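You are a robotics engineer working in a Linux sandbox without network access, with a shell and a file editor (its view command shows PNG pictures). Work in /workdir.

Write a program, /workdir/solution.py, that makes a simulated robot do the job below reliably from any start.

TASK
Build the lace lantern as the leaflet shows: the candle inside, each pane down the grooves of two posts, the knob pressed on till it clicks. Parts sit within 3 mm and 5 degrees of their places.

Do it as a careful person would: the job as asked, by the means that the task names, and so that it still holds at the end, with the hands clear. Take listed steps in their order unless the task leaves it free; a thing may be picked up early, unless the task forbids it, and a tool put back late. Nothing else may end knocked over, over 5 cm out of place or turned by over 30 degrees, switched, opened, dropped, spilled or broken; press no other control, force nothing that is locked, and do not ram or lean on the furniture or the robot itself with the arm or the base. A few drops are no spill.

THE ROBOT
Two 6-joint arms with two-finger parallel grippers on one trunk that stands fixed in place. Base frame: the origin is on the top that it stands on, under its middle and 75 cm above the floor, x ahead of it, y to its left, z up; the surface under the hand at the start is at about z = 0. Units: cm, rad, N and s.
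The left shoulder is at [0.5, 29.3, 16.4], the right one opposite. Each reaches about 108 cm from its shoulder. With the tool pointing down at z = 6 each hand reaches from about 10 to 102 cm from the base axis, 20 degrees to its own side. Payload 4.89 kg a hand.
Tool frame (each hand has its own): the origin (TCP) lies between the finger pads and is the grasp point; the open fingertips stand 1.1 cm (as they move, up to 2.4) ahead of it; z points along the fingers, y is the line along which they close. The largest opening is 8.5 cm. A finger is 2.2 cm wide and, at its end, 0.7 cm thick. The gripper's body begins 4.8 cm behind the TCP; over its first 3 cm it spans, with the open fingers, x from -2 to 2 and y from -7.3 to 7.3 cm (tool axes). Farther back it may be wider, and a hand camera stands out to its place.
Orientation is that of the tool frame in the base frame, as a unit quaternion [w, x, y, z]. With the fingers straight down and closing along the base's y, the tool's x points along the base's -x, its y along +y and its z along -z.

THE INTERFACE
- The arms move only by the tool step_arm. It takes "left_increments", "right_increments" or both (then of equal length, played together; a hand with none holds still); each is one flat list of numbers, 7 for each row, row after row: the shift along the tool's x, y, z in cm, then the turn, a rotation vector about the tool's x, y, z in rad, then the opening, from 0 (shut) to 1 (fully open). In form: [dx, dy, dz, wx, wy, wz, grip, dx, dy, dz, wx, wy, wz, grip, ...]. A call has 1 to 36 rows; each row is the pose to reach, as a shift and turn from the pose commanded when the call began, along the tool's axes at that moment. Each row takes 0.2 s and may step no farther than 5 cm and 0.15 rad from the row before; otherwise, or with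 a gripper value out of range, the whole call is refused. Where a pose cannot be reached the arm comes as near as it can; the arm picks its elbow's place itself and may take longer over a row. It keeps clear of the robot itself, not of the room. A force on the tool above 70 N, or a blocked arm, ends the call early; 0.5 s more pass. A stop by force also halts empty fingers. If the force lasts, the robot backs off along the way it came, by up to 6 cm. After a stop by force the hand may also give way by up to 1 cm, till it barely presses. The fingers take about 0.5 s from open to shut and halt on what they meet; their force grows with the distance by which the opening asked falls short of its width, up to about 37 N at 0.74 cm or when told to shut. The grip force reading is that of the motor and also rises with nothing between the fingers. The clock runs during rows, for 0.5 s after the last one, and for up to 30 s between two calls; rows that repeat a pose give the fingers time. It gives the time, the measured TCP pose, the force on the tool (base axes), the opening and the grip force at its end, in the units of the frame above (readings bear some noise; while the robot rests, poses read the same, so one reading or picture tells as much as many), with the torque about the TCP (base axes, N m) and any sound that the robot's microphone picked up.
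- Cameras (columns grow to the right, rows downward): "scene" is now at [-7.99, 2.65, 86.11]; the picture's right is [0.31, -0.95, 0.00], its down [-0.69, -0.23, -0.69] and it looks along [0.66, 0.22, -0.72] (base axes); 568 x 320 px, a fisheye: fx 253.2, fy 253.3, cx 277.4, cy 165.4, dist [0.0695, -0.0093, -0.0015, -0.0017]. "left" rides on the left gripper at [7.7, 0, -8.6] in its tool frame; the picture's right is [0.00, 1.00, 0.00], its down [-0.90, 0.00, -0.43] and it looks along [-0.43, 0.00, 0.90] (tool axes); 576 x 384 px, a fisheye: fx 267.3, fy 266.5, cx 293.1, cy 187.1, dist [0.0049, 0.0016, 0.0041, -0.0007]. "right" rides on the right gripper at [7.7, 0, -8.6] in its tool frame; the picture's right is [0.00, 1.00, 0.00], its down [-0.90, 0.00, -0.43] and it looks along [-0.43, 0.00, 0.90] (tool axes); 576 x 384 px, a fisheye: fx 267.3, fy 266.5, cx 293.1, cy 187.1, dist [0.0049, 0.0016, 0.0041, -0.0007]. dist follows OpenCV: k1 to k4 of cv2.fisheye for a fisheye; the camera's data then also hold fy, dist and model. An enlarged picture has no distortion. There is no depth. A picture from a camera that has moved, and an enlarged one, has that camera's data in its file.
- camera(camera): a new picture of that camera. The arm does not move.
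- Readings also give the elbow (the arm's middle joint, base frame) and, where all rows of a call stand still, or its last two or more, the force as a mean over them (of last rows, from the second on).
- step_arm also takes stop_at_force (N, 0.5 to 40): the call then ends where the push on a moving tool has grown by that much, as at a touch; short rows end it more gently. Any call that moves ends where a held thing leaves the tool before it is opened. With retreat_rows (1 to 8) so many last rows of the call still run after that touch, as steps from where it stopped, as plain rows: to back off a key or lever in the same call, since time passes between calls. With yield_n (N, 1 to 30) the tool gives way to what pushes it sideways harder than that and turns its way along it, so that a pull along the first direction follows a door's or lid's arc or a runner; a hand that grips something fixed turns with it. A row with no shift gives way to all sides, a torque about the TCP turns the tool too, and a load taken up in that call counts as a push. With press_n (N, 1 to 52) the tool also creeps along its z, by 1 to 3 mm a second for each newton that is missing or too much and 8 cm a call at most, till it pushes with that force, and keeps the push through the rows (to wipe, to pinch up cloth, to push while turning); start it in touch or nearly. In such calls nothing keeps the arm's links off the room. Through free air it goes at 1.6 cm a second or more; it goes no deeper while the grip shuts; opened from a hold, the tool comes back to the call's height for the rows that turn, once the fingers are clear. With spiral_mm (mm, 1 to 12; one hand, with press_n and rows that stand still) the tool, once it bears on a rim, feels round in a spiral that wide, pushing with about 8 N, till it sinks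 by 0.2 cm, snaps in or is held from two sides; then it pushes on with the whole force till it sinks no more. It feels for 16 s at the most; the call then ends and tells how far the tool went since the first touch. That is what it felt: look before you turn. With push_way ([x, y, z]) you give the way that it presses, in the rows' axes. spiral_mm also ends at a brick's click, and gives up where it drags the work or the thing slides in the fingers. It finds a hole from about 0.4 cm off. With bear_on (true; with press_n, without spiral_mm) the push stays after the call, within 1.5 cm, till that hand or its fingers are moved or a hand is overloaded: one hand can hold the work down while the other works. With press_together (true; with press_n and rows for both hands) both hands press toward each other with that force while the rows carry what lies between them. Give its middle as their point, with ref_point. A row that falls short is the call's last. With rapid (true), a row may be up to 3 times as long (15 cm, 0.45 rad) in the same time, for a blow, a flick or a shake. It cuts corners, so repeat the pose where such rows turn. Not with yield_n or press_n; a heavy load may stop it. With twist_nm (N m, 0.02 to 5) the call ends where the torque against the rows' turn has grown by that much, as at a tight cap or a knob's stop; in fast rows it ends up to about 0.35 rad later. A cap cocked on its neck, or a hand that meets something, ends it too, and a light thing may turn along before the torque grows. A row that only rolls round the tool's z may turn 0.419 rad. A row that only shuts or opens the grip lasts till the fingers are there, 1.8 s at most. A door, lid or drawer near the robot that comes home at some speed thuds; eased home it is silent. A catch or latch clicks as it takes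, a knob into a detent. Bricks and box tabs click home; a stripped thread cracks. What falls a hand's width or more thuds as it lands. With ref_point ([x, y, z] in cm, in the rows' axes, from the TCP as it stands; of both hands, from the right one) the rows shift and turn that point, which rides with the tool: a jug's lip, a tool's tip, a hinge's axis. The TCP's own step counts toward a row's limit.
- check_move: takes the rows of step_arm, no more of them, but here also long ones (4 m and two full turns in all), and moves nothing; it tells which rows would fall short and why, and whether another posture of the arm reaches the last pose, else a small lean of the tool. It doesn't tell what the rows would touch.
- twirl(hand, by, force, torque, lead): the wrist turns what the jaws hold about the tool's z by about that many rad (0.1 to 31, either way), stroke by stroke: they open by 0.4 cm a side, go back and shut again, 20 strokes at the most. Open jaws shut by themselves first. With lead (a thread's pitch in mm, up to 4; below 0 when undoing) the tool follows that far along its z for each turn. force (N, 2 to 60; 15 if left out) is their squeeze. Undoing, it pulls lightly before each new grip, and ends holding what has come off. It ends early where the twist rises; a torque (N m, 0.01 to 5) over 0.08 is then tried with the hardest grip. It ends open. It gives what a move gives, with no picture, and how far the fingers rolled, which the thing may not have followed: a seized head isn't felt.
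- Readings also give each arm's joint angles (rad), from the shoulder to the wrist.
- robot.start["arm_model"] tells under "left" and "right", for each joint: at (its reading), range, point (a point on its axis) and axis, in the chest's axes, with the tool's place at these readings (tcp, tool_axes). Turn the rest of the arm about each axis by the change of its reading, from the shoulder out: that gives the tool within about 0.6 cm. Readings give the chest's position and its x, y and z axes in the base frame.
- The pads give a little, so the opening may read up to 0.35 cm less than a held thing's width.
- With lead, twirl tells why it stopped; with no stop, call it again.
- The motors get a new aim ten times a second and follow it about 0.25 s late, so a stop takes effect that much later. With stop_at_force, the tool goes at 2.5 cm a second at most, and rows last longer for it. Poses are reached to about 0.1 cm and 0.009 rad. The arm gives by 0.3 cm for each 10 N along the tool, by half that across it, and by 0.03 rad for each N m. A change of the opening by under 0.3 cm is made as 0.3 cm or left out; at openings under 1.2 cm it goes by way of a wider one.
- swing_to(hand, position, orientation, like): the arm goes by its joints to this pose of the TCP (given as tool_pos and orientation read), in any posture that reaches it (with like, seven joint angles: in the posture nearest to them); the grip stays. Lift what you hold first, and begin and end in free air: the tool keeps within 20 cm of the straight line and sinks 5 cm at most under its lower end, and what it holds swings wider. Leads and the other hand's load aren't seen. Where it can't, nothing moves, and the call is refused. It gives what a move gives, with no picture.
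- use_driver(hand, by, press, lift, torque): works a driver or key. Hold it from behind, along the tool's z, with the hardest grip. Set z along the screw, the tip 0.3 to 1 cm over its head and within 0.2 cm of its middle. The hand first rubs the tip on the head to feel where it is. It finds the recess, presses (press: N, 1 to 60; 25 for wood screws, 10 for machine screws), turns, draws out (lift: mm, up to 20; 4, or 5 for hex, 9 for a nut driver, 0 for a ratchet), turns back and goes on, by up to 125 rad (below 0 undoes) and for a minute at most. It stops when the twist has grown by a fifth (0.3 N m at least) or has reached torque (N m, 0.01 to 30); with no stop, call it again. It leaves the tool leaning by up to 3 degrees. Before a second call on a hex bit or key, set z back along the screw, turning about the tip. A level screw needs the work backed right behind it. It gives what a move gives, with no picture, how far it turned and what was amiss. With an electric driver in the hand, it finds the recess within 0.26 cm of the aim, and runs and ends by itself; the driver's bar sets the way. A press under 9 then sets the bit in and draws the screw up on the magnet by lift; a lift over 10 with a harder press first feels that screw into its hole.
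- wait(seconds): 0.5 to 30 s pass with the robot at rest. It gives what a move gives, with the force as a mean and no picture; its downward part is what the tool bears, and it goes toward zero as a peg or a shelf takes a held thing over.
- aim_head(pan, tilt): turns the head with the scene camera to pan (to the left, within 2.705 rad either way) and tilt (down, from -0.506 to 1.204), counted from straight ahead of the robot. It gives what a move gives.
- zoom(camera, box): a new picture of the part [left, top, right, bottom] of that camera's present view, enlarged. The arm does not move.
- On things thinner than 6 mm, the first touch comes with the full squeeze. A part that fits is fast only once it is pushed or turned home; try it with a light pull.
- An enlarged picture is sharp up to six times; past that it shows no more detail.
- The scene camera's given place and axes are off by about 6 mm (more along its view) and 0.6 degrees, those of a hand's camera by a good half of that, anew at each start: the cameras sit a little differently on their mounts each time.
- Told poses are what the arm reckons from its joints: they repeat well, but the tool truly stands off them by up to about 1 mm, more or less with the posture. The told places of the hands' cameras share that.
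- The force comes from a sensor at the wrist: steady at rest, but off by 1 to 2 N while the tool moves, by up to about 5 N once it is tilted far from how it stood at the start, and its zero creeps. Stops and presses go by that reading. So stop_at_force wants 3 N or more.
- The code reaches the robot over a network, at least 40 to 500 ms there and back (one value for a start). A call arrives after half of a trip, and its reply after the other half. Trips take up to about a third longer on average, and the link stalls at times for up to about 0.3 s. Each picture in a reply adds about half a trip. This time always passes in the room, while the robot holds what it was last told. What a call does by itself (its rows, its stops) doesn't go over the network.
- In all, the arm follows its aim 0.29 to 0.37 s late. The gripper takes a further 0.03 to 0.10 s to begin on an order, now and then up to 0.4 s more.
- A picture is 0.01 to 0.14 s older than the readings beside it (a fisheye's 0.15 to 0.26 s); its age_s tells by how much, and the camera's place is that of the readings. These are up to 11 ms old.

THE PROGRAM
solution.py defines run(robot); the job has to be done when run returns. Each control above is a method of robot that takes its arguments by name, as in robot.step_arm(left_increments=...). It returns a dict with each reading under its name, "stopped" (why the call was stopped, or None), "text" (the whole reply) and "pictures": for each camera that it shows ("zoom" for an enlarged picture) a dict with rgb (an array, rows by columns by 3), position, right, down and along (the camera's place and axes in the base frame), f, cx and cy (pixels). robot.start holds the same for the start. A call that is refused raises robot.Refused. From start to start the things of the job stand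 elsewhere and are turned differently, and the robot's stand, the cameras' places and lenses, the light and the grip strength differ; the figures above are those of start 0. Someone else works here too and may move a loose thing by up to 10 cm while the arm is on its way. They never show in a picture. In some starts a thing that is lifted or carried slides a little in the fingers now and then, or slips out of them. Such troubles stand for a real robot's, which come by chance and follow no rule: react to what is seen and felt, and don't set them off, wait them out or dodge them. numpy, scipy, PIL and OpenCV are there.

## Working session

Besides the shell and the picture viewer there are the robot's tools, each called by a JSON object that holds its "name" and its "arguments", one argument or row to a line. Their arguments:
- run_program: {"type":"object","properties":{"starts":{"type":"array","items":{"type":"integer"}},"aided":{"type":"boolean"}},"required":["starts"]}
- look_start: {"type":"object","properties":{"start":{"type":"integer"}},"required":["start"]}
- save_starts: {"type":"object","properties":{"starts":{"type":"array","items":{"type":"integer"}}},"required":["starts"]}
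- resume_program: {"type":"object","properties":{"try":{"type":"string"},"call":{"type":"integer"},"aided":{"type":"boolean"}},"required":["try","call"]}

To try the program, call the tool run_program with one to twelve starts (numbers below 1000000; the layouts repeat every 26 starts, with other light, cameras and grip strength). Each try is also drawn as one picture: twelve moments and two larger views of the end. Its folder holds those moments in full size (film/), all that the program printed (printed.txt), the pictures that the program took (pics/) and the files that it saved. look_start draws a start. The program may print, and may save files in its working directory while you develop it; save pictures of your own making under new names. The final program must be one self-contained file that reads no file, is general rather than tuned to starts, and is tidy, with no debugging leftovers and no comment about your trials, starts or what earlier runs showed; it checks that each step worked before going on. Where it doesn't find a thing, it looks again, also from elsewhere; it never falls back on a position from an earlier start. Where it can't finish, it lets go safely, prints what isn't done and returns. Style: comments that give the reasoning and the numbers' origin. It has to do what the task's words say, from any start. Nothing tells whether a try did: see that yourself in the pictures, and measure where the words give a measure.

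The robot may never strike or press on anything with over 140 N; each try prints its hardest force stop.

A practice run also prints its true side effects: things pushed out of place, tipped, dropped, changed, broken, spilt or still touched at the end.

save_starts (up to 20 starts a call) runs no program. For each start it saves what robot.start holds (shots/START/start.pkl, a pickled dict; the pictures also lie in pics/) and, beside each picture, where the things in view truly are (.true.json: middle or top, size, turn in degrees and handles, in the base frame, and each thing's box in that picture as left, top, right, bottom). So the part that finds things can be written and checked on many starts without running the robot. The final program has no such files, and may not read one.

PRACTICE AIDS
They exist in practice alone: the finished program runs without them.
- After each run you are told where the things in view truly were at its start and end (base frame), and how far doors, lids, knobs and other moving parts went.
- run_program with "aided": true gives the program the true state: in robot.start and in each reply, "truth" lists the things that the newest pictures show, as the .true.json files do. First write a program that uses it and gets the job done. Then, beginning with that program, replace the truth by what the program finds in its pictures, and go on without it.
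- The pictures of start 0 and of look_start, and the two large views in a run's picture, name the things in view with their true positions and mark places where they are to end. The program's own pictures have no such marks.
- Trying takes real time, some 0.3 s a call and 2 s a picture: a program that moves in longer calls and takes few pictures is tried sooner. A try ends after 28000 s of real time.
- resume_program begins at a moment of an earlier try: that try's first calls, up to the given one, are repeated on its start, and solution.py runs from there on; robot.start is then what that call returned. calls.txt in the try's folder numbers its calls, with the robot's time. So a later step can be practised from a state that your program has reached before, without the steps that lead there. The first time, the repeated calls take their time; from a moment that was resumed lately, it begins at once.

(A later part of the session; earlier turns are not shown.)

```bash
cd /workdir/dev; cat p5_find.py
```

```text
# --------------------------------------------------------------------------
# Finding things in pictures
# --------------------------------------------------------------------------

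def screens_of(pieces):
    return [solid for piece in pieces for solid in piece.solids()]


def move_together(pieces, motion):
    for piece in pieces:
        piece.T = motion @ piece.T


def best_of(results):
    """Of results that begin with how well they fit, the best."""
    return max(results, key=lambda result: result[0])


def assign(pieces, poses):
    for piece, T in zip(pieces, poses):
        piece.T = T


def ladder(reach, step):
    count = int(np.ceil(reach / step - 0.3))
    return np.arange(-count, count + 1) * step


def comb(pieces, view, frame, reach, step, around):
    """Motions from a grid along and about the axes of `frame`: those that lay the pieces on the most edges."""
    points = np.vstack([piece.points() for piece in pieces])
    blur = max(0.55 * step * view.pixels_per_cm(points.mean(0)), 0.5)
    soft = cv2.GaussianBlur(view.smooth, (0, 0), blur)
    gx, gy = (cv2.Sobel(soft, cv2.CV_32F, *order) * (np.hypot(blur, 0.8) / 8) for order in ((1, 0), (0, 1)))
    # Edge direction as a doubled angle; a step of 15 grey levels gets half of the full vote.
    field = np.dstack([np.sum(gx * gx - gy * gy, 2), np.sum(2 * gx * gy, 2)])
    field /= np.sum(gx * gx + gy * gy, 2, keepdims=True) + 100

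    local = carry(inverse(frame), points)
    levers = [np.linalg.norm(np.delete(local, axis, 1), axis=1).max() for axis in range(3)]
    shifts = np.array(list(itertools.product(*(ladder(r, step) for r in reach[:3]))))
    grid, scores = [], []
    for turn in itertools.product(*(ladder(r, 1.4 * step / lever) for r, lever in zip(reach[3:], levers))):
        motion = frame @ pose(turn=turn) @ inverse(frame)
        screens = [solid.moved(motion) for solid in screens_of(pieces)]
        world, along = [], []
        for piece in pieces:
            own = [solid for other, solid in zip([p for p in pieces for _ in p.kind.shape.solids], screens)
                   if other is not piece]
            shown, _, ways, _ = outline(view, piece.kind.shape, motion @ piece.T, around + own)
            world.append(carry(motion @ piece.T, shown))
            along.append(ways)
        thin = 1 + sum(map(len, world)) // 200
        world, along = np.vstack(world)[::thin], np.vstack(along)[::thin]
        wanted = np.c_[along[:, 1] ** 2 - along[:, 0] ** 2, -2 * along[:, 0] * along[:, 1]]
        votes = sample(field, view.project(world + (shifts @ frame[:3, :3].T)[:, None]))
        scores.append(np.sum(votes * wanted, axis=(1, 2)) / (len(world) + 10))
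        grid.append(np.c_[shifts, np.tile(turn, (len(shifts), 1))])
    grid, scores = np.vstack(grid), np.concatenate(scores)
    # A coarse grid can rank wrongly, as where a row of panes also fits one slot farther on.
    peaks, least = [], 0.7 * scores.max()
    while not peaks or len(peaks) < 3 and step > 0.2 and scores.max() > max(least, 0):
        peaks.append(grid[scores.argmax()])
        scores[np.linalg.norm((grid - peaks[-1]) * (1, 1, 1, *levers), axis=1) < 3 * step] = -np.inf
    return peaks


def matches_of(pieces, view, reach, around):
    return [Match(view, piece.kind.shape, piece.T, reach, around + screens_of(p for p in pieces if p is not piece))
            for piece in pieces]


def locate(pieces, view, frame, reach, others=(), slack=None):
    """Moves the pieces, as one body, to where the picture shows them; returns how well they fit there.

    They may be off by `reach` (three shifts and three turns in the axes of `frame`). The fine fit
    also frees what `slack` gives a width."""
    around, reach = screens_of(others), np.asarray(reach, float)
    slack = reach if slack is None else np.maximum(reach, slack)
    first = [piece.T for piece in pieces]

    def place(x):
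        for piece, T in zip(pieces, first):
            piece.T = frame @ pose(x[:3], x[3:]) @ inverse(frame) @ T
        return [piece.T for piece in pieces]

    scale = view.pixels_per_cm(np.mean([piece.points().mean(0) for piece in pieces], 0))
    step = np.clip(reach[:2].max() / 7, max(0.1, 1.2 / scale), 1.0)
    coarse, fine = max(0.7 * step * scale, 1.0), np.hypot(0.7, 0.02 * scale)
    results = []
    for x in comb(pieces, view, frame, reach, step, around):
        for spread in np.geomspace(coarse, fine, 2 + int(np.log2(coarse / fine + 0.5))):
            place(x)
            x, _ = settle(matches_of(pieces, view, 2 * spread + 1.5, around), place, x, slack, spread, 4)
        results.append((agreement(pieces, view, around), x))
    fit, x = best_of(results)
    place(x)
    return fit


def agreement(pieces, view, around):
    """From 0 to 1: the share of the pieces' edges that the picture shows, less if little is in view."""
    spread = np.hypot(1.5, 0.05 * view.pixels_per_cm(pieces[0].points().mean(0)))
    matches = matches_of(pieces, view, 2 * spread, around)
    weights = np.concatenate([m.misfit(piece.T, spread)[1] for m, piece in zip(matches, pieces)])
    return weights.sum() / (len(weights) + 3) * enough(len(weights), [m.share for m in matches])


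def enough(count, shares):
    """1 where so many edge points, or such shares of them, are enough to judge by; less where they aren't."""
    return min(1, max(2.5 * np.mean(shares), count / 120))


def exposure(pieces, view, around):
    """From 0 to 1: whether enough of the pieces is in view. The picture itself isn't looked at."""
    outlines = [outline(view, piece.kind.shape, piece.T, around + screens_of(p for p in pieces if p is not piece))
                for piece in pieces]
    return enough(sum(len(points) for points, *_ in outlines), [share for *_, share in outlines])


def follow_up(pieces, view, frame, reaches, others, play):
    """Like locate, for pieces that most likely lie within `play` of where they were. Few edges in view
    can fit in more than one way, so a pose from each wider one of `reaches` has to fit clearly better."""
    first = [piece.T for piece in pieces]
    best, poses = -1, first
    for reach in [np.zeros(6), *reaches]:
        assign(pieces, first)
        fit = locate(pieces, view, frame, reach, others, play)
        if fit > best + 0.06:
            best, poses = fit, [piece.T for piece in pieces]
    assign(pieces, poses)
    return best


def locate_standing(group, view, reach, others):
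    """Like locate, for a thing on the table, with the parts that stand in it, within `reach` cm."""
    holder, *parts = group

    def attempt(poses, reach):
        assign(group, poses)
        turn = min(reach / 10, 0.3) if holder.kind.period else 0
        fit = locate(group, view, holder.T, (reach, reach, 0, 0, 0, turn), others, (0, 0, 0.1, 0, 0, 0))
        if holder.kind.holds[0] and fit > 0.15:
            fit = locate_singly(holder, parts, view, others)
        return fit, [piece.T for piece in group]

    # Stored parts are sought both as they were last seen and in their proper places.
    seen, proper = [piece.T for piece in group], [holder.T] + [holder.T @ part.place for part in parts]
    fit, poses = best_of(attempt(poses, reach) for poses in [seen, proper][np.allclose(seen, proper):])
    if holder.kind is RACK and fit > 0.3:
        # A row of panes also fits fairly well one slot farther on.
        slot = (RACK_SLOTS[1] - RACK_SLOTS[0]) * poses[0][:3, 1]
        fit, poses = best_of([(fit, poses), *(attempt([shifted(T, way * slot) for T in poses], 0.5) for way in (-1, 1))])
    assign(group, poses)
    return fit


def locate_singly(holder, parts, view, others):
    """Fits a store and each part in it by itself. The parts lean by up to 3 degrees, each its own way,
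    and a pane may stand anywhere along its open-ended slot; both mislead a fit of the whole."""
    slides = 4 if holder.kind is RACK else 0
    follow_up([holder], view, holder.T, [(0.4, 0.7, 0, 0, 0, 0.02), (max(slides, 0.7), 0.7, 0, 0, 0, 0.1)],
              [*others, *parts], (0.2, 0.2, 0, 0, 0, 0.01))
    for part in parts:
        proper = holder.T @ part.place
        part.T = proper @ pose((np.clip((inverse(proper) @ part.T)[0, 3], -slides, slides), 0, 0))
        locate_stored(part, view, [*others, holder, *(other for other in parts if other is not part)])
    return agreement([holder, *parts], view, screens_of(others))


def locate_stored(part, view, others):
    """Measures a post in the board or a pane in the rack, above all its top."""
    play = (0.1, 0.1, 0.1, 0.01, 0.004, 0.03)
    if part.kind is POST:
        return locate([part], view, shifted(part.T, 10 * UP), (0.4, 0.4, 0, 0, 0, 0), others, play)
    locate([part], view, part.T, (0.3, 0.2, 0, 0.07, 0, 0), others, play)
    if abs(carry(inverse(part.T), view.eye)[1]) > 2:
        return follow_up([part], view, part.T, [(4, 0, 0, 0, 0, 0)], others, play)
    locate_edge_on(part, view, part.T, [ladder(4, 0.05), [0], [0]], (0.02, 0, 0), 0.6)
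    return locate([part], view, part.T, (0.1, 0.2, 0, 0.03, 0, 0), others, play)


def locate_held(part, view, pinch, others):
    """Measures a part in the hand. It can slide between the pads, mostly straight down, and swing about
    their closing line, the y of `pinch`; but it stays flat against them."""
    frame = pinch.copy()
    frame[:3, 0] = unit(np.cross(pinch[:3, 1], UP))
    frame[:3, 2] = np.cross(frame[:3, 0], frame[:3, 1])
    reaches = [(0, 0, 3.5, 0, 0, 0), (0.4, 0, 0.9, 0, 0.12, 0)]
    if part.kind is PANE:
        locate_edge_on(part, view, frame, [ladder(0.6, 0.1), np.arange(-3.6, 1, 0.06), ladder(0.4, 0.008)],
                       (0.25, 0.04, 1.6), 0)
        reaches = []
    elif part.kind is ROOF:
        reaches.append((0, 0, 0.9, 0, 0, 0.35))         # it can also spin on its round collar
    return follow_up([part], view, frame, reaches, others, (0.08, 0.05, 0.08, 0.006, 0.006, 0.02))


def locate_edge_on(pane, view, frame, ranges, costs, astray):
    """Moves a pane within its plane to where a camera in that plane shows it: as a red stripe, whose
    two ends are corners.

    `ranges` list the shifts along x and z of `frame` and the swings about its y to try. Two corners leave
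    one of these free, so each has its cost per cm or rad. The pane's foot may be `astray` cm to either side."""
    warm, cold, _ = view.tints()
    redness = np.clip((warm + cold) / 0.4, 0, 1)        # a pane has about 0.55, wood and white paper 0
    eye = carry(inverse(pane.T), view.eye)
    side = np.sign(eye[0])
    ends = np.array([(4.75 * side, 0, 0.35) if abs(eye[0]) > 5.2 else (4.55 * side, 0, 11.8), (-4.45 * side, 0, 11.93)])
    steps = np.array([-0.55, -0.35, -0.18, -0.06, 0.06, 0.18, 0.35, 0.55])
    probes = carry(inverse(frame) @ pane.T, ends[:, None] + np.sign(ends[:, None, :1]) * steps[:, None] * (1, 0, 0))
    grid = np.array(list(itertools.product(*ranges)))
    x, z, swing = grid.T[..., None, None]
    cos, sin = np.cos(swing), np.sin(swing)
    moved = np.stack([x + cos * probes[..., 0] + sin * probes[..., 2], probes[..., 1] + 0 * x,
                      z - sin * probes[..., 0] + cos * probes[..., 2]], -1)
    world, aside = carry(frame, moved), (1 - ends[:, None, 2:] / 12) * pane.T[:3, 1]
    drops = np.max([sample(redness, view.project(world + y * aside)) for y in ladder(astray, 0.15)], 0) @ (-np.sign(steps) / 4)
    shown = view.shows(world[:, :, 3].reshape(-1, 3)).reshape(drops.shape)
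    scores = np.where(shown, drops, 0.25).sum(1) - np.abs(grid) @ costs
    x, z, swing = grid[scores.argmax()]
    pane.T = frame @ pose((x, 0, z), (0, swing, 0)) @ inverse(frame) @ pane.T


def coloured(pieces, view, others):
    """The share of the pieces' skin in view that has their colour, less that share of the halo round them."""
    kind = pieces[0].kind
    mask, screens = view.colour(kind.colour).astype(np.float32), screens_of(others)
    skin = np.vstack([carry(piece.T, piece.kind.skin) for piece in pieces if piece.kind.colour == kind.colour])
    shares = []
    for points in (skin, carry(pieces[0].T, kind.halo)):
        points = points[view.shows(points, screens)]
        shares.append(sample(mask, view.project(points)).sum() / (len(points) + 1))
    return shares[0] - shares[1]


def stock(kind, T):
    """A new piece, followed by the parts that stand in it if it is a holder."""
    pieces = [Piece(kind, T)]
    for place in kind.holds[1]:
        pieces.append(Piece(kind.holds[0], T))
        pieces[-1].seat(pieces[0], place)
    return pieces


CELL = 0.5
TABLE = np.stack(np.meshgrid(np.arange(-24, 100, CELL), np.arange(-90, 104, CELL), [0.0], indexing="ij"), -1)[:, :, 0]


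def uncovered(view, pieces, on_table=None):
    """The pixels whose line of sight gets down past the robot and the known pieces, to a point `on_table`."""
    pixels = np.stack(np.meshgrid(*(np.arange(1, size, 3.0) for size in view.size)), -1)
    points = view.on_plane(pixels.reshape(-1, 2), 0)
    free = view.shows(points, screens_of(pieces), 0.4) & (on_table is None or on_table(points))
    free = cv2.resize(free.reshape(pixels.shape[:2]).astype(np.float32), tuple(map(int, view.size)),
                      interpolation=cv2.INTER_NEAREST)
    return np.pad(free[1:-1, 1:-1], 1)


def hunches(pieces, view, free, area):
    """Poses on the table, best first, at which the first of a group of pieces would explain the colours:
    its own colour on its skin (up to 1 point) and bare wood round it (up to 0.6)."""
    kind, origin = pieces[0].kind, inverse(pieces[0].T)
    skin = np.vstack([carry(origin @ piece.T, piece.kind.skin) for piece in pieces if piece.kind.colour == kind.colour])
    terms = []
    for points, colour, weight in ((skin, kind.colour, 1.0), (kind.halo, "wood", 0.6)):
        mask = view.colour(colour).astype(np.float32)
        # Posts and panes are only a few pixels wide, and their fringes take on a mixed colour.
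        votes = (2 * (cv2.dilate(mask, np.ones((3, 3))) if kind.holds[0] and colour != "wood" else mask) - 1) * free
        heights = points[:, 2].round(1)
        layers = {z: sample(votes, view.project(TABLE + z * UP)) * np.float32(weight / len(points)) for z in set(heights)}
        terms += [(point / CELL, layers[z]) for point, z in zip(points, heights)]
    radius = np.hypot(skin[:, 0], skin[:, 1]).max()
    period = kind.period if len(pieces) == 1 + len(kind.holds[1]) else 2 * np.pi
    best, best_yaw = np.full(area.shape, -1, np.float32), np.zeros(area.shape)
    for yaw in np.arange(0, period, min(0.12, 1.6 / radius)) if period else [0.0]:
        turn = level(0, 0, 0, yaw)[:2, :3]
        score = sum(np.roll(layer, -np.rint(turn @ point).astype(int), (0, 1)) for point, layer in terms)
        best_yaw[score > best] = yaw
        best = np.maximum(best, score)
    best = cv2.GaussianBlur(best, (0, 0), 0.8) * area
    found = []
    while best.max() > 0.6 and len(found) < 3:
        cell = np.unravel_index(best.argmax(), best.shape)
        found.append(level(*TABLE[cell], best_yaw[cell]))
        best[np.linalg.norm(TABLE - TABLE[cell], axis=2) < max(4, radius)] = 0
    return found


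def unexplained(view, kind, pieces, on_table):
    """A vote for each pixel that a part of this kind shows there, from -1 to 1. It is faint where a
    known piece has the same colour or may hide the part, and nil where the table isn't behind it."""
    alike = [piece for piece in pieces
             if piece.kind is LEAFLET or piece.kind.colour == kind.colour and not piece.kind.holds[0]]
    mask = view.colour(kind.colour).astype(np.float32)
    votes = mask * (0.1 + 0.9 * uncovered(view, alike)) - (1 - mask) * (0.4 + 0.6 * uncovered(view, pieces))
    return cv2.GaussianBlur(votes * uncovered(view, [], on_table), (0, 0), 1.0)


def surface(kind, chance):
    """Points spread evenly over a part, counted from its middle, and the outward normals there."""
    def depths(points):
        return [solid.offsets - points @ solid.normals.T for solid in kind.shape.solids]

    points = chance.uniform(kind.points.min(0), kind.points.max(0), (30000, 3))
    found = []
    for solid, depth in zip(kind.shape.solids, depths(points)):
        shell = (depth.min(1) > 0) & (depth.min(1) < 0.1)
        found.append(np.c_[points[shell], solid.normals[depth[shell].argmin(1)]])
    found = chance.permutation(np.vstack(found))
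    outer = np.max([depth.min(1) for depth in depths(found[:, :3] + 0.2 * found[:, 3:])], 0) < 0
    return found[outer, :3][:120] - kind.height / 2 * UP, found[outer, 3:][:120]


def relief(pieces):
    """For each cell of the table, the height at which something that falls there comes to rest."""
    heights = np.zeros(TABLE.shape[:2], np.float32)
    for T, half in (b for piece in pieces if piece.kind is not LEAFLET for b in piece.blocks()):
        corners = carry(T, half * list(itertools.product((-1, 1), repeat=3)))
        hull = cv2.convexHull(np.rint((corners - TABLE[0, 0])[:, 1::-1] / CELL).astype(np.int32))
        heights = np.maximum(heights, cv2.fillConvexPoly(np.zeros_like(heights), hull, float(corners[:, 2].max())))
    return heights


def tumbled_hunches(kind, looks, heights, spot, allowed, chance):
    """Poses, best first, in which a part that fell near `spot` would explain the votes in all `looks`.

    Random poses are drawn along the lines of sight to the part's colour: upright, on the side or upside
    down. The best of each sort are improved by ever smaller random changes. `allowed` tests positions."""
    points, normals = surface(kind, chance)

    def score(positions, turns):
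        axes = turns.as_matrix()
        world = positions[:, None] + points @ axes.transpose(0, 2, 1)
        total = 0
        for view, votes in looks:
            # Weighted so, the sum runs over the part's silhouette, which on average is a quarter of its surface.
            facing = np.maximum(np.einsum("nij,ni->nj", axes, unit(view.eye - positions)) @ normals.T, 0)
            total += 4 * np.mean(facing * sample(votes, view.project(world)), 1) / len(looks)
        # It has to rest on something, and can't be inside anything.
        over = world[..., 2] - sample(heights, (world - TABLE[0, 0])[..., 1::-1] / CELL)
        afloat = np.clip(np.abs(over).min(1) - (1.0 if kind is ROOF else 0.2), 0, 3)
        inside = np.mean(np.clip(-over, 0, 1), 1) + 0.3 * np.maximum(-world[..., 2].min(1), 0)
        return total - 0.15 * afloat - inside - 0.004 * np.linalg.norm(positions[:, :2] - spot, axis=1)

    seeds = [np.zeros((0, 3))]
    for view, votes in looks:
        pixels = np.argwhere(votes > 0.5)[:, ::-1]
        if len(pixels):
            lifts = chance.uniform(0, kind.height / 2 + 1, 2000) + np.maximum(chance.uniform(-20, 20, 2000), 0)
            aside = chance.normal(0, 4 if kind is FRAME else 0.3, (2000, 3)) * (1, 1, 0)    # a frame's middle is empty
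            seeds.append(view.on_plane(chance.choice(pixels, 2000), lifts) + aside)
    seeds, found = np.vstack(seeds), []
    seeds = seeds[allowed(seeds)]
    # The frame is the same both ways up, and the roof comes to rest on an eave and its pin.
    for tip in {FRAME: (0, QUARTER), ROOF: (0, 2.37)}.get(kind, (0, QUARTER, np.pi)) if len(seeds) else ():
        spins = chance.integers(4, size=len(seeds)) * QUARTER, chance.uniform(0, 2 * np.pi, len(seeds))
        turns = Rotation.from_euler("zyz", np.c_[spins[0], np.full(len(seeds), tip), spins[1]])
        best = np.argsort(-score(seeds, turns))[:10]
        positions, turns = seeds[best], turns[best]
        for size in np.geomspace(1, 0.06, 20):
            steps = chance.normal(0, size, (len(best), 30, 6)) * (0.8, 0.8, 0.5, 0.12, 0.12, 0.25)
            steps[:, 0] = 0
            moved = (positions[:, None] + steps[..., :3]).reshape(-1, 3)
            turned = Rotation.from_rotvec(steps[..., 3:].reshape(-1, 3)) * turns[np.repeat(np.arange(len(best)), 30)]
            scores = score(moved, turned).reshape(len(best), 30)
            winners = scores.argmax(1) + 30 * np.arange(len(best))
            positions, turns = moved[winners], turned[winners]
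        found += [(value, pose(position, turn) @ pose(-kind.height / 2 * UP))
                  for value, position, turn in zip(scores.max(1), positions, turns.as_rotvec())]
    return [T for value, T in sorted(found, key=lambda entry: -entry[0]) if value > 0.15]


def locate_tumbled(piece, views, others, reach):
    """Fits all six freedoms of a part, from up to `reach` cm off, to several views. Returns the worst view's fit."""
    first, frame, around = piece.T, pose(piece.middle()), screens_of(others)

    def place(x):
        piece.T = frame @ pose(x[:3], x[3:]) @ inverse(frame) @ first
        return [piece.T] * len(views)

    scale, x = np.mean([view.pixels_per_cm(frame[:3, 3]) for view in views]), np.zeros(6)
    for spread in np.geomspace(max(0.6 * reach * scale, 1.5), np.hypot(0.7, 0.02 * scale), 5):
        place(x)
        matches = [Match(view, piece.kind.shape, piece.T, 2 * spread + 1.5, around) for view in views]
        x, _ = settle(matches, place, x, np.repeat([reach, reach / 2], 3), spread, 3)
    return min(agreement([piece], view, around) for view in views)


def likeliest(guesses, views, others, chance):
    """Of guesses at a tumbled part, the one that can be fitted best: its fit and its pose.

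    A fit may settle on neighbouring edges, so the best one is shaken and fitted again a few times."""
    fit, T = best_of((locate_tumbled(guess, views, others, 0.4), guess.T) for guess in guesses)
    for shake in chance.normal(0, 1, (12, 6)) * np.repeat([0.3, 0.05], 3):
        guess = Piece(guesses[0].kind, T @ pose(shake[:3], shake[3:]))
        fit, T = best_of([(fit, T), (locate_tumbled(guess, views, others, 0.2), guess.T)])
    return fit, T


def table_colour(view):
    """The table top's log ratios of red and of blue to green: it is the commonest brown before the robot."""
    points = TABLE[::4, ::4].reshape(-1, 3)
    points = points[np.linalg.norm(points - (30, 0, 0), axis=1) < 70]
    log = np.log(sample(view.smooth, view.project(points[view.shows(points)])) + 4)
    ratios = log[:, [0, 2]] - log[:, [1]]
    brown = np.all(np.abs(ratios - (0.32, -0.29)) < 0.14, axis=1)
    return np.median(ratios[brown], axis=0) if brown.sum() > 20 else np.array([0.3, -0.27])


def table_corner(wood):
    """The pose of the table's far right corner, where the walls meet: x points ahead along the right
    wall. It is the corner that takes in the most cells seen as wood (above 0) and the fewest seen as
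    something else; those count less, as things on the table aren't wood either."""
    points, votes = TABLE[::2, ::2].reshape(-1, 3), np.clip(wood[::2, ::2].ravel(), -0.15, 1)
    best = -np.inf, None
    for yaw in np.radians(np.arange(-40, 41)):
        local = points @ level(0, 0, 0, yaw)[:3, :3]
        total = np.histogram2d(local[:, 0], -local[:, 1], np.arange(-160, 161), weights=votes)[0].cumsum(0).cumsum(1)
        ahead, right = np.unravel_index(total.argmax(), total.shape)
        if total.max() > best[0]:
            best = total.max(), level(0, 0, 0, yaw) @ pose((ahead - 159, 159 - right, 0))
    return best[1]
```

```bash
cd /workdir/dev; cat p6_arm.py p7_room.py
```

```text
# --------------------------------------------------------------------------
# The robot: arms and cameras
# --------------------------------------------------------------------------

class Trouble(Exception):
    """A step didn't go as planned; the robot looks again and has another go."""


class Stuck(Exception):
    """The job can't go on."""


# The camera mast between the arms: foot, bracket, leaning pole, head, and the stretch that elbows must give a wide berth.
MAST = [rod(np.zeros(3), 6 * UP, 4.6), block((-10, -2.8, 6), (7.4, 2.8, 11.5)),
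        rod(np.array([0.0, 0, 11]), np.array([-10.0, 0, 83]), 4.5), rod(np.array([-9.0, 0, 83]), np.array([-9.0, 0, 88]), 9.0),
        rod(np.array([-7.0, 0, 38]), np.array([-9.0, 0, 56]), 7.0)]


class Arm:
    def __init__(self, robot, name):
        self.robot, self.name = robot, name
        root = np.add(robot.start["chest position"], robot.start["arm_model"][name]["point"][0])
        self.linkage = Linkage(1 if name == "right" else -1, root)
        self.note(robot.start)
        self.aim = self.T                   # the pose last commanded, from which rows are counted
        self.opening = self.width           # the opening asked of the fingers
        self.load, self.hold = None, None   # the piece in the hand and its pose in the tool frame
        self.grasp = self.held_width = self.partner = self.camera = None
        self.heard = ""                     # sounds picked up during its moves

    def note(self, reply):
        w, x, y, z = reply[self.name + "_orientation"]
        self.T = pose(reply[self.name + "_tool_pos"], Rotation.from_quat([x, y, z, w]).as_rotvec())
        self.q = np.delete(reply[self.name + "_joint angles"], 2)
        self.width = reply[self.name + "_width"]
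        self.force = np.array(reply[self.name + "_contact_force"])
        self.reply = reply

    def rows(self, poses):
        grip = min(self.opening / FULL_OPENING, 1.0)
        steps = [inverse(self.aim) @ T for T in poses]
        return {self.name + "_increments": [float(v) for T in steps for v in (*T[:3, 3], *turn_of(T), grip)]}

    def play(self, poses, checked=False, **options):
        """Runs one row for each pose. Returns why the robot stopped short, if it did."""
        poses = list(poses)
        while poses:
            # A call takes 36 rows, and its turns have to stay under half a turn.
            turned = np.cumsum([0] + [np.linalg.norm(turn_of(inverse(a) @ b)) for a, b in zip(poses, poses[1:36])])
            count = int(np.sum(turned < 2.8))
            try:
                if checked and not self.can(poses[:count]):
                    raise Trouble(f"the {self.name} arm can't take that way")
                self.note(self.robot.step_arm(**self.rows(poses[:count]), **options))
            except self.robot.Refused as refusal:
                raise Trouble(f"a move was refused ({refusal})") from None
            self.reckon([self.aim, *poses[:count]])
            self.heard += f" {self.reply.get('heard', '')}"
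            if self.load:
                self.mind_load()
            if self.reply["stopped"]:
                return self.reply["stopped"]
            poses = poses[count:]
        return None

    def mind_load(self):
        """Keeps track of the part in the hand. If it slips out, the fingers may yet catch a thin tip on its top."""
        piece = self.load
        piece.T = self.T @ self.hold
        if self.width > 0.6 * self.held_width and "left the tool" not in (self.reply["stopped"] or ""):
            return
        self.note(self.robot.wait(seconds=1.0))
        print(f"   slipped, width {self.width}")
        if self.width < 0.15:
            piece.astray, self.load = True, None
            raise Trouble(f"the {piece.kind.name} left the fingers")
        if self.width < 0.6 * self.held_width:
            # The kit's tips are about 1 cm tall; the next look at the hand measures how far it has really sunk.
            sunk = piece.points()[:, 2].max() - carry(self.T, fingertip(self.width) * UP)[2] - 0.8
            piece.T, self.held_width = shifted(piece.T, -sunk * UP), self.width
            self.hold = inverse(self.T) @ piece.T
        raise Trouble(f"the {piece.kind.name} has slid in the fingers")

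    def reckon(self, poses):
        """Keeps track of the commanded pose. The tool comes to rest within 1 mm of it, now on this side
        and now on that, so a single reading only nudges the estimate."""
        if self.reply["stopped"]:
            way = np.vstack([between(a, b, 12) for a, b in zip(poses, poses[1:])])
            poses = [way[np.linalg.norm(way[:, :3, 3] - self.T[:3, 3], axis=1).argmin()]]
        off = inverse(poses[-1]) @ self.T
        near = np.linalg.norm(off[:3, 3]) < 0.3 and np.linalg.norm(turn_of(off)) < 0.02
        reset = "now the measured" in (self.reply["stopped"] or "")
        self.aim = between(poses[-1], self.T, 6)[1] if near and not reset else self.T

    def follow(self, legs):
        """Travels along legs of joint rows, easing into and out of each."""
        pace, poses = 3.5 if self.load else 4.5, []
        for leg in legs:
            way = self.linkage.chain(leg)[0]
            # Rows needed: within the limits of 5 cm and 0.15 rad, and with no joint turning much faster.
            effort = np.cumsum([0] + [max(np.linalg.norm(b[:3, 3] - a[:3, 3]) / pace,
                                          np.linalg.norm(turn_of(inverse(a) @ b)) / 0.135, np.abs(turn).max() / 0.16)
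                                      for a, b, turn in zip(way, way[1:], np.diff(leg, axis=0))])
            if effort[-1] > 0.01:
                count = int(np.ceil(effort[-1])) + 2
                speed = np.minimum(np.minimum(np.arange(count, 0, -1), np.arange(count) + 1) / 3, 1)
                marks = np.cumsum(speed) / speed.sum() * effort[-1]
                poses += list(self.linkage.chain(np.column_stack([np.interp(marks, effort, j) for j in leg.T]))[0])
        if poses:
            self.expect(self.play(poses, checked=True), poses[-1])

    def can(self, poses):
        """Whether the controller, which also keeps the robot clear of itself, would follow these poses."""
        rows = self.rows(poses)
        turns = np.reshape(rows[self.name + "_increments"], (-1, 7))[:, 3:6]
        jumps = np.flatnonzero(np.linalg.norm(np.diff(turns, axis=0), axis=1) > 3)
        rows = self.rows(poses[:jumps[0] + 1]) if len(jumps) else rows
        return "fall short" not in self.robot.check_move(**rows)["text"]

    def expect(self, stopped, T):
        if stopped or np.linalg.norm(self.T[:3, 3] - T[:3, 3]) > 1.5:
            raise Trouble(f"the {self.name} arm stopped short ({stopped})")

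    def line(self, T, pace):
        move = inverse(self.aim) @ T
        rows = max(np.linalg.norm(move[:3, 3]) / pace, np.linalg.norm(turn_of(move)) / 0.08)
        return list(between(self.aim, T, 2 + int(rows))[1:])

    def go(self, T, pace=2.0):
        """A straight move, at `pace` cm a row, and a row at rest for the arm to settle."""
        self.expect(self.play(self.line(T, pace) + [T]), T)

    def feel(self, T, force, pace):
        """A straight move that ends at a touch. Returns whether it did."""
        return bool(self.play(self.line(T, pace), stop_at_force=force))

    def grip(self, opening):
        self.opening = opening
        self.play([self.aim])

    def screens(self):
        """The arm as it hides things from another camera."""
        middles, radii = self.linkage.spheres(self.q, hand_spheres(self.width))
        feet = [self.linkage.root * (1, 1, share) for share in (0, 0.3, 0.6, 1.1)]
        return Balls(np.vstack([middles[0], feet]), np.r_[radii + 0.5, np.full(4, 7.4)])

    def own_screens(self):
        """The arm as it hides things from its own camera: its inner links, the palm, and each finger's pad and links."""
        balls, tip, half = self.screens(), fingertip(self.width), self.width / 2
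        inner = np.r_[:sum(LINK_SPHERES[:3]), -4:0]
        screens = [Balls(balls.middles[inner], balls.radii[inner]), Solid.box((-2, -4, -9), (1.5, 4, -5.3)).moved(self.T)]
        for T in (self.T, self.T @ pose(turn=(0, 0, np.pi))):
            screens += [Solid.box((-1.15, half + 0.03, tip - 3.9), (1.15, half + 1.1, tip + 0.05)).moved(T),
                        Solid.box((-2.0, half + 0.3, -9), (2.0, 7.5, tip - 3.6)).moved(T)]
        return screens


class Camera:
    """The head's camera, or that of `arm`."""

    def __init__(self, robot, name, arms, arm=None):
        self.robot, self.name, self.arms, self.arm = robot, name, arms, arm
        self.mount = np.eye(4)      # how it truly sits, from how it is told to
        self.trust = 0.0            # how well that explains the pictures of the fingers, from 0 to 1
        self.in_tool = inverse(arm.T) @ View(robot.start["pictures"][name]).told if arm else None
        self.table = None
        self.wide = self.dress(robot.start["pictures"][name])
        self.table = self.wide.table = table_colour(self.wide)

    def dress(self, picture):
        if self.arm:
            # The told places of tool and camera each err by 1 mm with the posture, but the two are fixed together.
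            picture = {**picture, "position": (self.arm.T @ self.in_tool)[:3, 3]}
        view = View(picture, self.mount)
        view.table = self.table
        view.screens = [arm.screens() for arm in self.arms if arm is not self.arm]
        view.screens += self.arm.own_screens() if self.arm else []
        view.screens += [Balls(np.linspace((0, 0, 0), (-8, 0, 66), 16), np.full(16, 4.6)),
                         Solid.box((-10, -2.8, 6), (7.4, 2.8, 11.5))]
        return view

    def picture(self):
        self.wide = self.dress(self.robot.camera(camera=self.name)["pictures"][self.name])
        return self.wide

    def lens(self, T):
        """The wide view's geometry with the tool at T."""
        self.wide.told = T @ self.in_tool
        self.wide.remount(self.mount)
        return self.wide

    def zoom(self, points, margin):
        """An enlarged picture of these points, with `margin` cm around them."""
        wide = self.lens(self.arm.T) if self.arm else self.wide
        pixels = wide.project(points)
        edge = margin * wide.pixels_per_cm(points.mean(0)) + 6
        middle = np.clip((pixels.min(0) + pixels.max(0)) / 2, 48, wide.size - 48)
        # Under 96 px, a box is enlarged beyond the six times that add detail.
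        half = np.clip((pixels.max(0) - pixels.min(0)) / 2 + edge, 48, 230)
        box = np.r_[np.maximum(middle - half, 0), np.minimum(middle + half, wide.size)]
        return self.robot.zoom(camera=self.name, box=[int(v) for v in box])["pictures"]["zoom"]

    def enlarge(self, points, margin):
        return self.dress(self.zoom(points, margin))

    def calibrate(self):
        """Finds how a hand's camera truly sits, from pictures of the wide open fingers.

        It is told only within some 4 mm, and sockets take a post from 1.5 mm off."""
        T, pads = self.arm.T, Piece(PADS, self.arm.T)
        both = View(self.zoom(pads.points(), 0.3))
        locate([pads], both, T, (0.9, 0.9, 0.9, 0, 0, 0), (), (0, 0, 0, 0.01, 0.01, 0.01))
        self.mount = inverse(both.told) @ T @ inverse(pads.T) @ both.told
        points = PADS.shape.points
        views = [View(self.zoom(carry(T, points[side * points[:, 1] > 0]), 0.4)) for side in (-1, 1)]

        def place(x):
            for view in views:
                view.remount(pose(x[:3], x[3:]))
            return [T, T]

        x = np.r_[self.mount[:3, 3], turn_of(self.mount)]
        for spread in (4, 2, 1):
            place(x)
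            matches = [Match(view, PADS.shape, T, 2 * spread + 2) for view in views]
            x, _ = settle(matches, place, x, [0.5] * 3 + [0.01] * 3, spread)
        self.mount = pose(x[:3], x[3:])
        self.trust = min(match.misfit(T, 2.0)[1].mean() for match in matches)


# --------------------------------------------------------------------------
# The room: what stands where, how to find it, and how to get about
# --------------------------------------------------------------------------

def points_of(pieces):
    return np.vstack([piece.points() for piece in pieces])


class Room:
    def __init__(self, robot):
        self.robot = robot
        self.arms = [Arm(robot, "left"), Arm(robot, "right")]
        for arm, partner in zip(self.arms, self.arms[::-1]):
            arm.partner, arm.camera = partner, Camera(robot, arm.name, self.arms, arm)
        self.head = Camera(robot, "scene", self.arms)
        self.pieces = []
        # Large things come first: once found, they rule out false hunches for the small ones.
        self.missing = [stock(kind, np.eye(4)) for kind in (LEAFLET, BASE, FRAME, RACK, BOARD, ROOF, CANDLE, CUP, KNOB)]
        self.wood = np.zeros(TABLE.shape[:2], np.float32)
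        self.seen = np.zeros(TABLE.shape[:2], bool)
        self.corner = None
        self.unsure = []        # groups seen only in part or by the head's camera, which errs by up to 2 cm
        self.doubted = []       # where a thing was thought to be, and wasn't
        self.ghost = []         # the boxes of the thing being looked for: it may be there after all
        self.chance = np.random.default_rng(0)

    def all(self, kind):
        return [piece for piece in self.pieces if piece.kind is kind]

    def others(self, pieces):
        return [piece for piece in self.pieces if piece not in pieces]

    def group(self, piece):
        """What moves along if the piece is moved: its holder, and then the parts in that."""
        holder = piece.holder or piece
        return [holder] + [other for other in self.pieces if other.holder is holder]

    def lantern(self):
        return self.group(self.all(BASE)[0])

    def area(self, points=TABLE):
        """Which points lie over the table and within the arms' reach. It ends at the walls and just behind the arms."""
        local, roots = (carry(inverse(self.corner), p) for p in (points, [arm.linkage.root for arm in self.arms]))
        inside = (local[..., 0] < 0) & (local[..., 1] > 0) & (local[..., 0] > roots[:, 0].min() - 8)
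        return inside & (np.linalg.norm(points - (20, 0, 0), axis=-1) < 72)

    # ---- looking for things

    def survey(self):
        for arm in self.arms:
            arm.camera.calibrate()
        # This tilt takes in the table from the arms' feet to the top of the leaflet.
        self.robot.aim_head(pan=0.0, tilt=1.1)
        self.scan(self.head)
        self.search()

    def scan(self, camera):
        """Looks for all that is missing in one wide picture, and checks each hunch in an enlarged one."""
        view = camera.picture()
        for group in list(self.unsure) if camera.arm else ():
            if self.in_plain_view(group, view):
                self.forget(group)
                if not self.try_at(group, camera, 5 if group[0].kind is RACK else 2.5):
                    self.doubted.append(group[0].T[:2, 3])
                    self.seen[:] = False
        free = uncovered(view, self.pieces)
        wood = (2 * view.colour("wood") - 1).astype(np.float32) * free
        self.wood += sample(wood, view.project(TABLE)) * (TABLE[..., 0] > 0)
        self.corner = table_corner(self.wood)
        for group in list(self.missing):
            for T in hunches(group, view, free, self.area()):
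                move_together(group, T @ inverse(group[0].T))
                # Colour alone may be a slot off on a rack or board, and some way off on the leaflet.
                if self.try_at(group, camera, 5 if group[0].kind in (RACK, BOARD, LEAFLET) else 2):
                    free = uncovered(view, self.pieces)
                    break
        self.mark_seen(view)

    def in_plain_view(self, group, view):
        """Whether a view shows nearly all of a group, and steeply enough to tell where it stands."""
        points = points_of(group)
        return view.shows(points, screens_of(self.others(group))).mean() > 0.8 and unit(view.eye - points.mean(0))[2] > 0.55

    def mark_seen(self, view):
        """A cell counts as seen when a thing on it, some 4 cm across, would have shown."""
        self.seen |= cv2.erode(sample(uncovered(view, self.all(LEAFLET)), view.project(TABLE)), np.ones((9, 9))) > 0.5

    def try_at(self, group, camera, reach):
        """Whether a missing group lies within `reach` cm of its poses; if so, it is entered where it is."""
        for _ in range(2):
            hunch, view = group[0].T, camera.enlarge(points_of(group), reach + 0.5)
            fit = locate_standing(group, view, reach, self.pieces)
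            # At the rim of the search, a better fit may lie just beyond it.
            if fit < 0.35 or np.linalg.norm((group[0].T - hunch)[:3, 3]) < 0.7 * reach:
                break
            self.lay_flat(group)
        # The edges have to agree; colour, which a glint can spoil, makes up for a middling fit. Other round
        # yellow things fit the cup by up to 0.5, and a place where a close look has failed needs more still.
        doubted = any(np.linalg.norm(group[0].T[:2, 3] - spot) < 3 for spot in self.doubted)
        least = 0.54 if group[0].kind is CUP or doubted and group[0].kind is not KNOB else 0.45
        print(f"   try {group[0].kind.name} {camera.name} fit {fit:.2f} plain {self.in_plain_view(group, view)} at {group[0].T[:2, 3]}")
        if fit < least or fit < 0.58 and fit + 0.4 * coloured(group, view, self.pieces) < 0.68:
            return False
        self.lay_flat(group)
        if group[0].kind is not LEAFLET and not (camera.arm and self.in_plain_view(group, view)):
            self.unsure.append(group)
        self.pieces, self.ghost = self.pieces + group, []
        self.missing.remove(group)
        return True

    def search(self, spot=None):
        """Looks from new places with the hands' cameras until everything has been seen well, first of all
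        near `spot`. What no such look takes in is left to the close look before it is handled."""
        views = []
        for look in range(16):
            if not self.missing and (not self.unsure or look > 7):
                break
            if look in (6, 11):
                self.seen[:] = False        # a glint may have disguised it: look at everything from other sides
            with contextlib.suppress(Trouble):
                camera = self.new_vantage(spot, views[-2:])
                self.scan(camera)
                views.append(camera.wide.eye)
            if self.missing and look % 2:
                self.scan(self.head)
        self.unsure = []
        if self.missing:
            raise Stuck("can't find the " + " or the ".join(group[0].kind.name for group in self.missing))

    def new_vantage(self, spot, earlier):
        """Moves a hand's camera to where it shows much of what is unsure and of the table not yet seen,
        if possible away from the `earlier` places. Returns that camera."""
        cells = TABLE[::6, ::6][(self.area() & ~self.seen & bool(self.missing or not self.unsure))[::6, ::6]]
        middle = np.mean([piece.T[:2, 3] for piece in self.pieces] or [(30, 0)], 0) if spot is None else spot
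        worth = np.exp(-np.linalg.norm(cells[:, :2] - middle, axis=1) / (20 if spot is None else 8))
        worth *= 3 / max(worth.sum(), 1e-9)
        corners = [list(itertools.product(*zip(points.min(0), points.max(0)))) for points in map(points_of, self.unsure)]
        targets = np.vstack([cells, *corners])
        # The shoulders sweep low enough to hit posts and panes, so they hardly turn till those are found.
        turn = 1.3 if self.all(BOARD) and self.all(RACK) else 0.02
        options = []
        for arm in self.arms:
            clearance, home = self.clearance(arm), arm.q
            allowed = np.minimum(clearance.spare(home), 0)
            for _ in range(150):
                lean, dip, swivel = self.chance.uniform((-0.7, -0.5, 1.1), (0.6, 0.5, 2.0))
                elbow = self.chance.uniform(1.1, 1.9) - lean
                q = np.array([home[0] + self.chance.uniform(-turn, turn), lean, elbow, lean + elbow - dip, swivel,
                              self.chance.uniform(-2.8, 2.8)])
                (T,), _ = arm.linkage.chain(q)
                # Above the leaflet's height the hand is also clear of what isn't known yet.
                if T[2, 3] < 31 or not arm.linkage.sound(q) or np.any(clearance.spare(q) < allowed - 0.1):
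                    continue
                lens = arm.camera.lens(T)
                balls, radii = arm.linkage.spheres(q, hand_spheres(arm.width)[2:])
                apart = np.r_[:sum(LINK_SPHERES[:4]), sum(LINK_SPHERES):len(radii)]
                lens.screens = [Balls(balls[0, apart], radii[apart] + 1), arm.partner.screens()]
                shown = lens.shows(targets, screens_of(self.all(LEAFLET))) & (unit(lens.eye - targets)[:, 2] > 0.6)
                gain = worth @ shown[:len(cells)] + np.sum(shown[len(cells):].reshape(-1, 8).mean(1) ** 4)
                fresh = min([np.linalg.norm((lens.eye - eye)[:2]) / 30 for eye in earlier] + [1])
                options.append((fresh * gain / (1 + 0.08 * np.abs(q - home).sum()), arm, clearance, q))
        for _, arm, clearance, q in sorted(options, key=lambda option: -option[0])[:25]:
            legs = clearance.route(arm.q, q, 10)
            if legs:
                with contextlib.suppress(Trouble):
                    arm.follow(legs)
                    return arm.camera
        raise Trouble("no arm can move to look")

    def refind(self, group, camera):
        """Finds pieces that aren't where they were thought to be, beginning with the camera at hand."""
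        self.doubted.append(group[0].T[:2, 3])
        self.forget(group)
        self.seen[:] = False
        if not self.try_at(group, camera, 11):
            self.scan(camera)
        if self.missing:
            self.scan(self.head)
        self.search(self.doubted[-1])

    def forget(self, group):
        self.pieces, self.ghost = self.others(group), [b for piece in group for b in piece.blocks()]
        self.unsure = [other for other in self.unsure if other[0] is not group[0]]
        self.missing.append(group)

    def seek(self, piece, camera):
        """Finds a part that may have fallen and lie any way up: by its colour, then by its edges from two
        sides. The first look is with `camera`, where that is."""
        kind, others, spot = piece.kind, self.others([piece]), piece.middle()[:2]
        heights, wide, close, wrong = relief(others), [], [], []

        def allowed(points):
            apart = [np.linalg.norm(points - middle, axis=1) > 3 for middle in wrong]
            return np.all([self.area(points), *apart], axis=0)

        def guesses(looks):
            return [Piece(kind, T) for T in tumbled_hunches(kind, looks, heights, spot, allowed, self.chance)]

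        self.seen[:] = False
        for look in range(14):
            if look:
                camera = self.new_vantage(spot, [view.eye for view, _ in wide[-2:]])
            view = camera.picture()
            wide.append((view, unexplained(view, kind, others, self.area)))
            rough = guesses(wide[-1:])
            if not rough:
                self.mark_seen(view)
                continue
            spot, self.seen[:] = rough[0].middle()[:2], False
            view = camera.enlarge(rough[0].points(), 3)
            close.append((view, unexplained(view, kind, others, self.area)))
            close = [(view, votes) for view, votes in close if view.shows(rough[0].points()).mean() > 0.6]
            better = guesses(close[-2:]) if len(close) > 1 else []
            fit, T = likeliest(better, [view for view, _ in close[-2:]], others, self.chance) if better else (0, None)
            print(f"   seek {kind.name} close {len(close)} fit {fit:.2f} {_fmt(rough[0].T)} {T is not None and _fmt(T)}")
            if fit > 0.42:
                # A round part is given the spin at which its y is level, so that the fingers can close along it.
                piece.T = T if kind.period else T @ level(0, 0, 0, np.arctan2(T[2, 1], T[2, 0]))
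                piece.holder, piece.astray = None, False
                return
            if len(close) > 3:
                wrong, close = wrong + [rough[0].middle()], []
        raise Stuck(f"can't find the {kind.name} again")

    # ---- getting about

    def obstacles(self, arm, without=(), partner=True):
        walls = [block((0, -50, -5), (50, 250, 150), self.corner), block((-250, -50, -5), (50, 0, 150), self.corner)]
        blocks = [block((-100, -150, -10), (150, 150, 0)), *walls, *MAST, arm.partner.linkage.foot, *self.ghost]
        blocks += [b for piece in self.pieces if piece not in without and piece is not arm.load for b in piece.blocks()]
        return blocks + (arm.partner.linkage.blocks(arm.partner.q) if partner else [])

    def clearance(self, arm, extra=()):
        """For travel as things stand."""
        load = carry(arm.hold, arm.load.kind.points) if arm.load else np.zeros((0, 3))
        widths = [arm.width] if arm.load else [arm.width, arm.opening]
        return Clearance(arm.linkage, self.obstacles(arm) + list(extra), widths, TRAVEL_MARGIN, load)

    def route(self, arm, goal, insist):
        """An arm's way to a posture, or None. If it may `insist`, the other arm is first moved off that way."""
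        clearance = self.clearance(arm)
        legs = clearance.route(arm.q, goal, 150 if insist else 60)
        if legs is None and insist:
            clearance.boxes = Boxes(self.obstacles(arm, partner=False))
            legs = clearance.route(arm.q, goal)
            if legs:
                self.make_way(arm.partner, np.vstack(legs), insist=False)
        return legs

    def travel(self, arm, T):
        goal = arm.linkage.joints(T)
        legs = None if goal is None else self.route(arm, goal[0], True)
        if legs is None:
            raise Trouble(f"the {arm.name} arm has no clear way")
        arm.follow(legs)

    def make_way(self, arm, path, extra=(), insist=True):
        """Moves an idle arm off the joint rows `path` that its partner is to take, and off the boxes `extra`."""
        middles, radii = arm.partner.linkage.spheres(path[::1 + len(path) // 150], hand_spheres(FULL_OPENING))

        def gap(q):
            return (Boxes(arm.linkage.blocks(q)).distances(middles).min(axis=(0, 2)) - radii).min()

        parked = self.clearance(arm, extra)
        if gap(arm.q) > 4 and not (extra and parked.spare(arm.q)[..., -1 - len(extra):-1].min() < 0):
            return
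        parked.boxes, options = Boxes(self.obstacles(arm, partner=False) + list(extra)), []
        for heading, lean, bend in itertools.product(np.arange(-1.6, 2.85, 0.2), (-0.75, -0.45, -0.1, 0.25),
                                                     (1.2, 1.5, 1.8)):
            for roll in (arm.q[5], 0.0):
                q = np.array([heading, lean, bend - lean, bend, np.pi / 2, roll])
                if arm.linkage.chain(q)[0][0, 2, 3] > 29 and arm.linkage.sound(q) and parked.spare(q).min() > 0:
                    if gap(q) > 2:
                        options.append((4 * max(9 - gap(q), 0) + np.abs(q - arm.q) @ (3, 2, 2, 0, 0, 0.5), q))
                    break
        postures, now = [q for _, q in sorted(options, key=lambda option: option[0])], self.clearance(arm)
        # Where the arms bar each other's ways, the other one has to step aside first.
        tries = [(q, False) for q in postures if now.spare(q).min() > 0][:30] + [(q, True) for q in postures[:6] * insist]
        for q, firmly in tries:
            with contextlib.suppress(Trouble):
                legs = self.route(arm, q, firmly)
                if legs:
                    return arm.follow(legs)
        raise Trouble(f"the {arm.name} arm can't make way")

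    @staticmethod
    def lay_flat(pieces):
        """Sets a group back onto the table top, which a fit in one picture lets it leave a little."""
        T = pieces[0].T
        move_together(pieces, level(*T[:2, 3], 0, yaw_of(T)) @ inverse(T))
```

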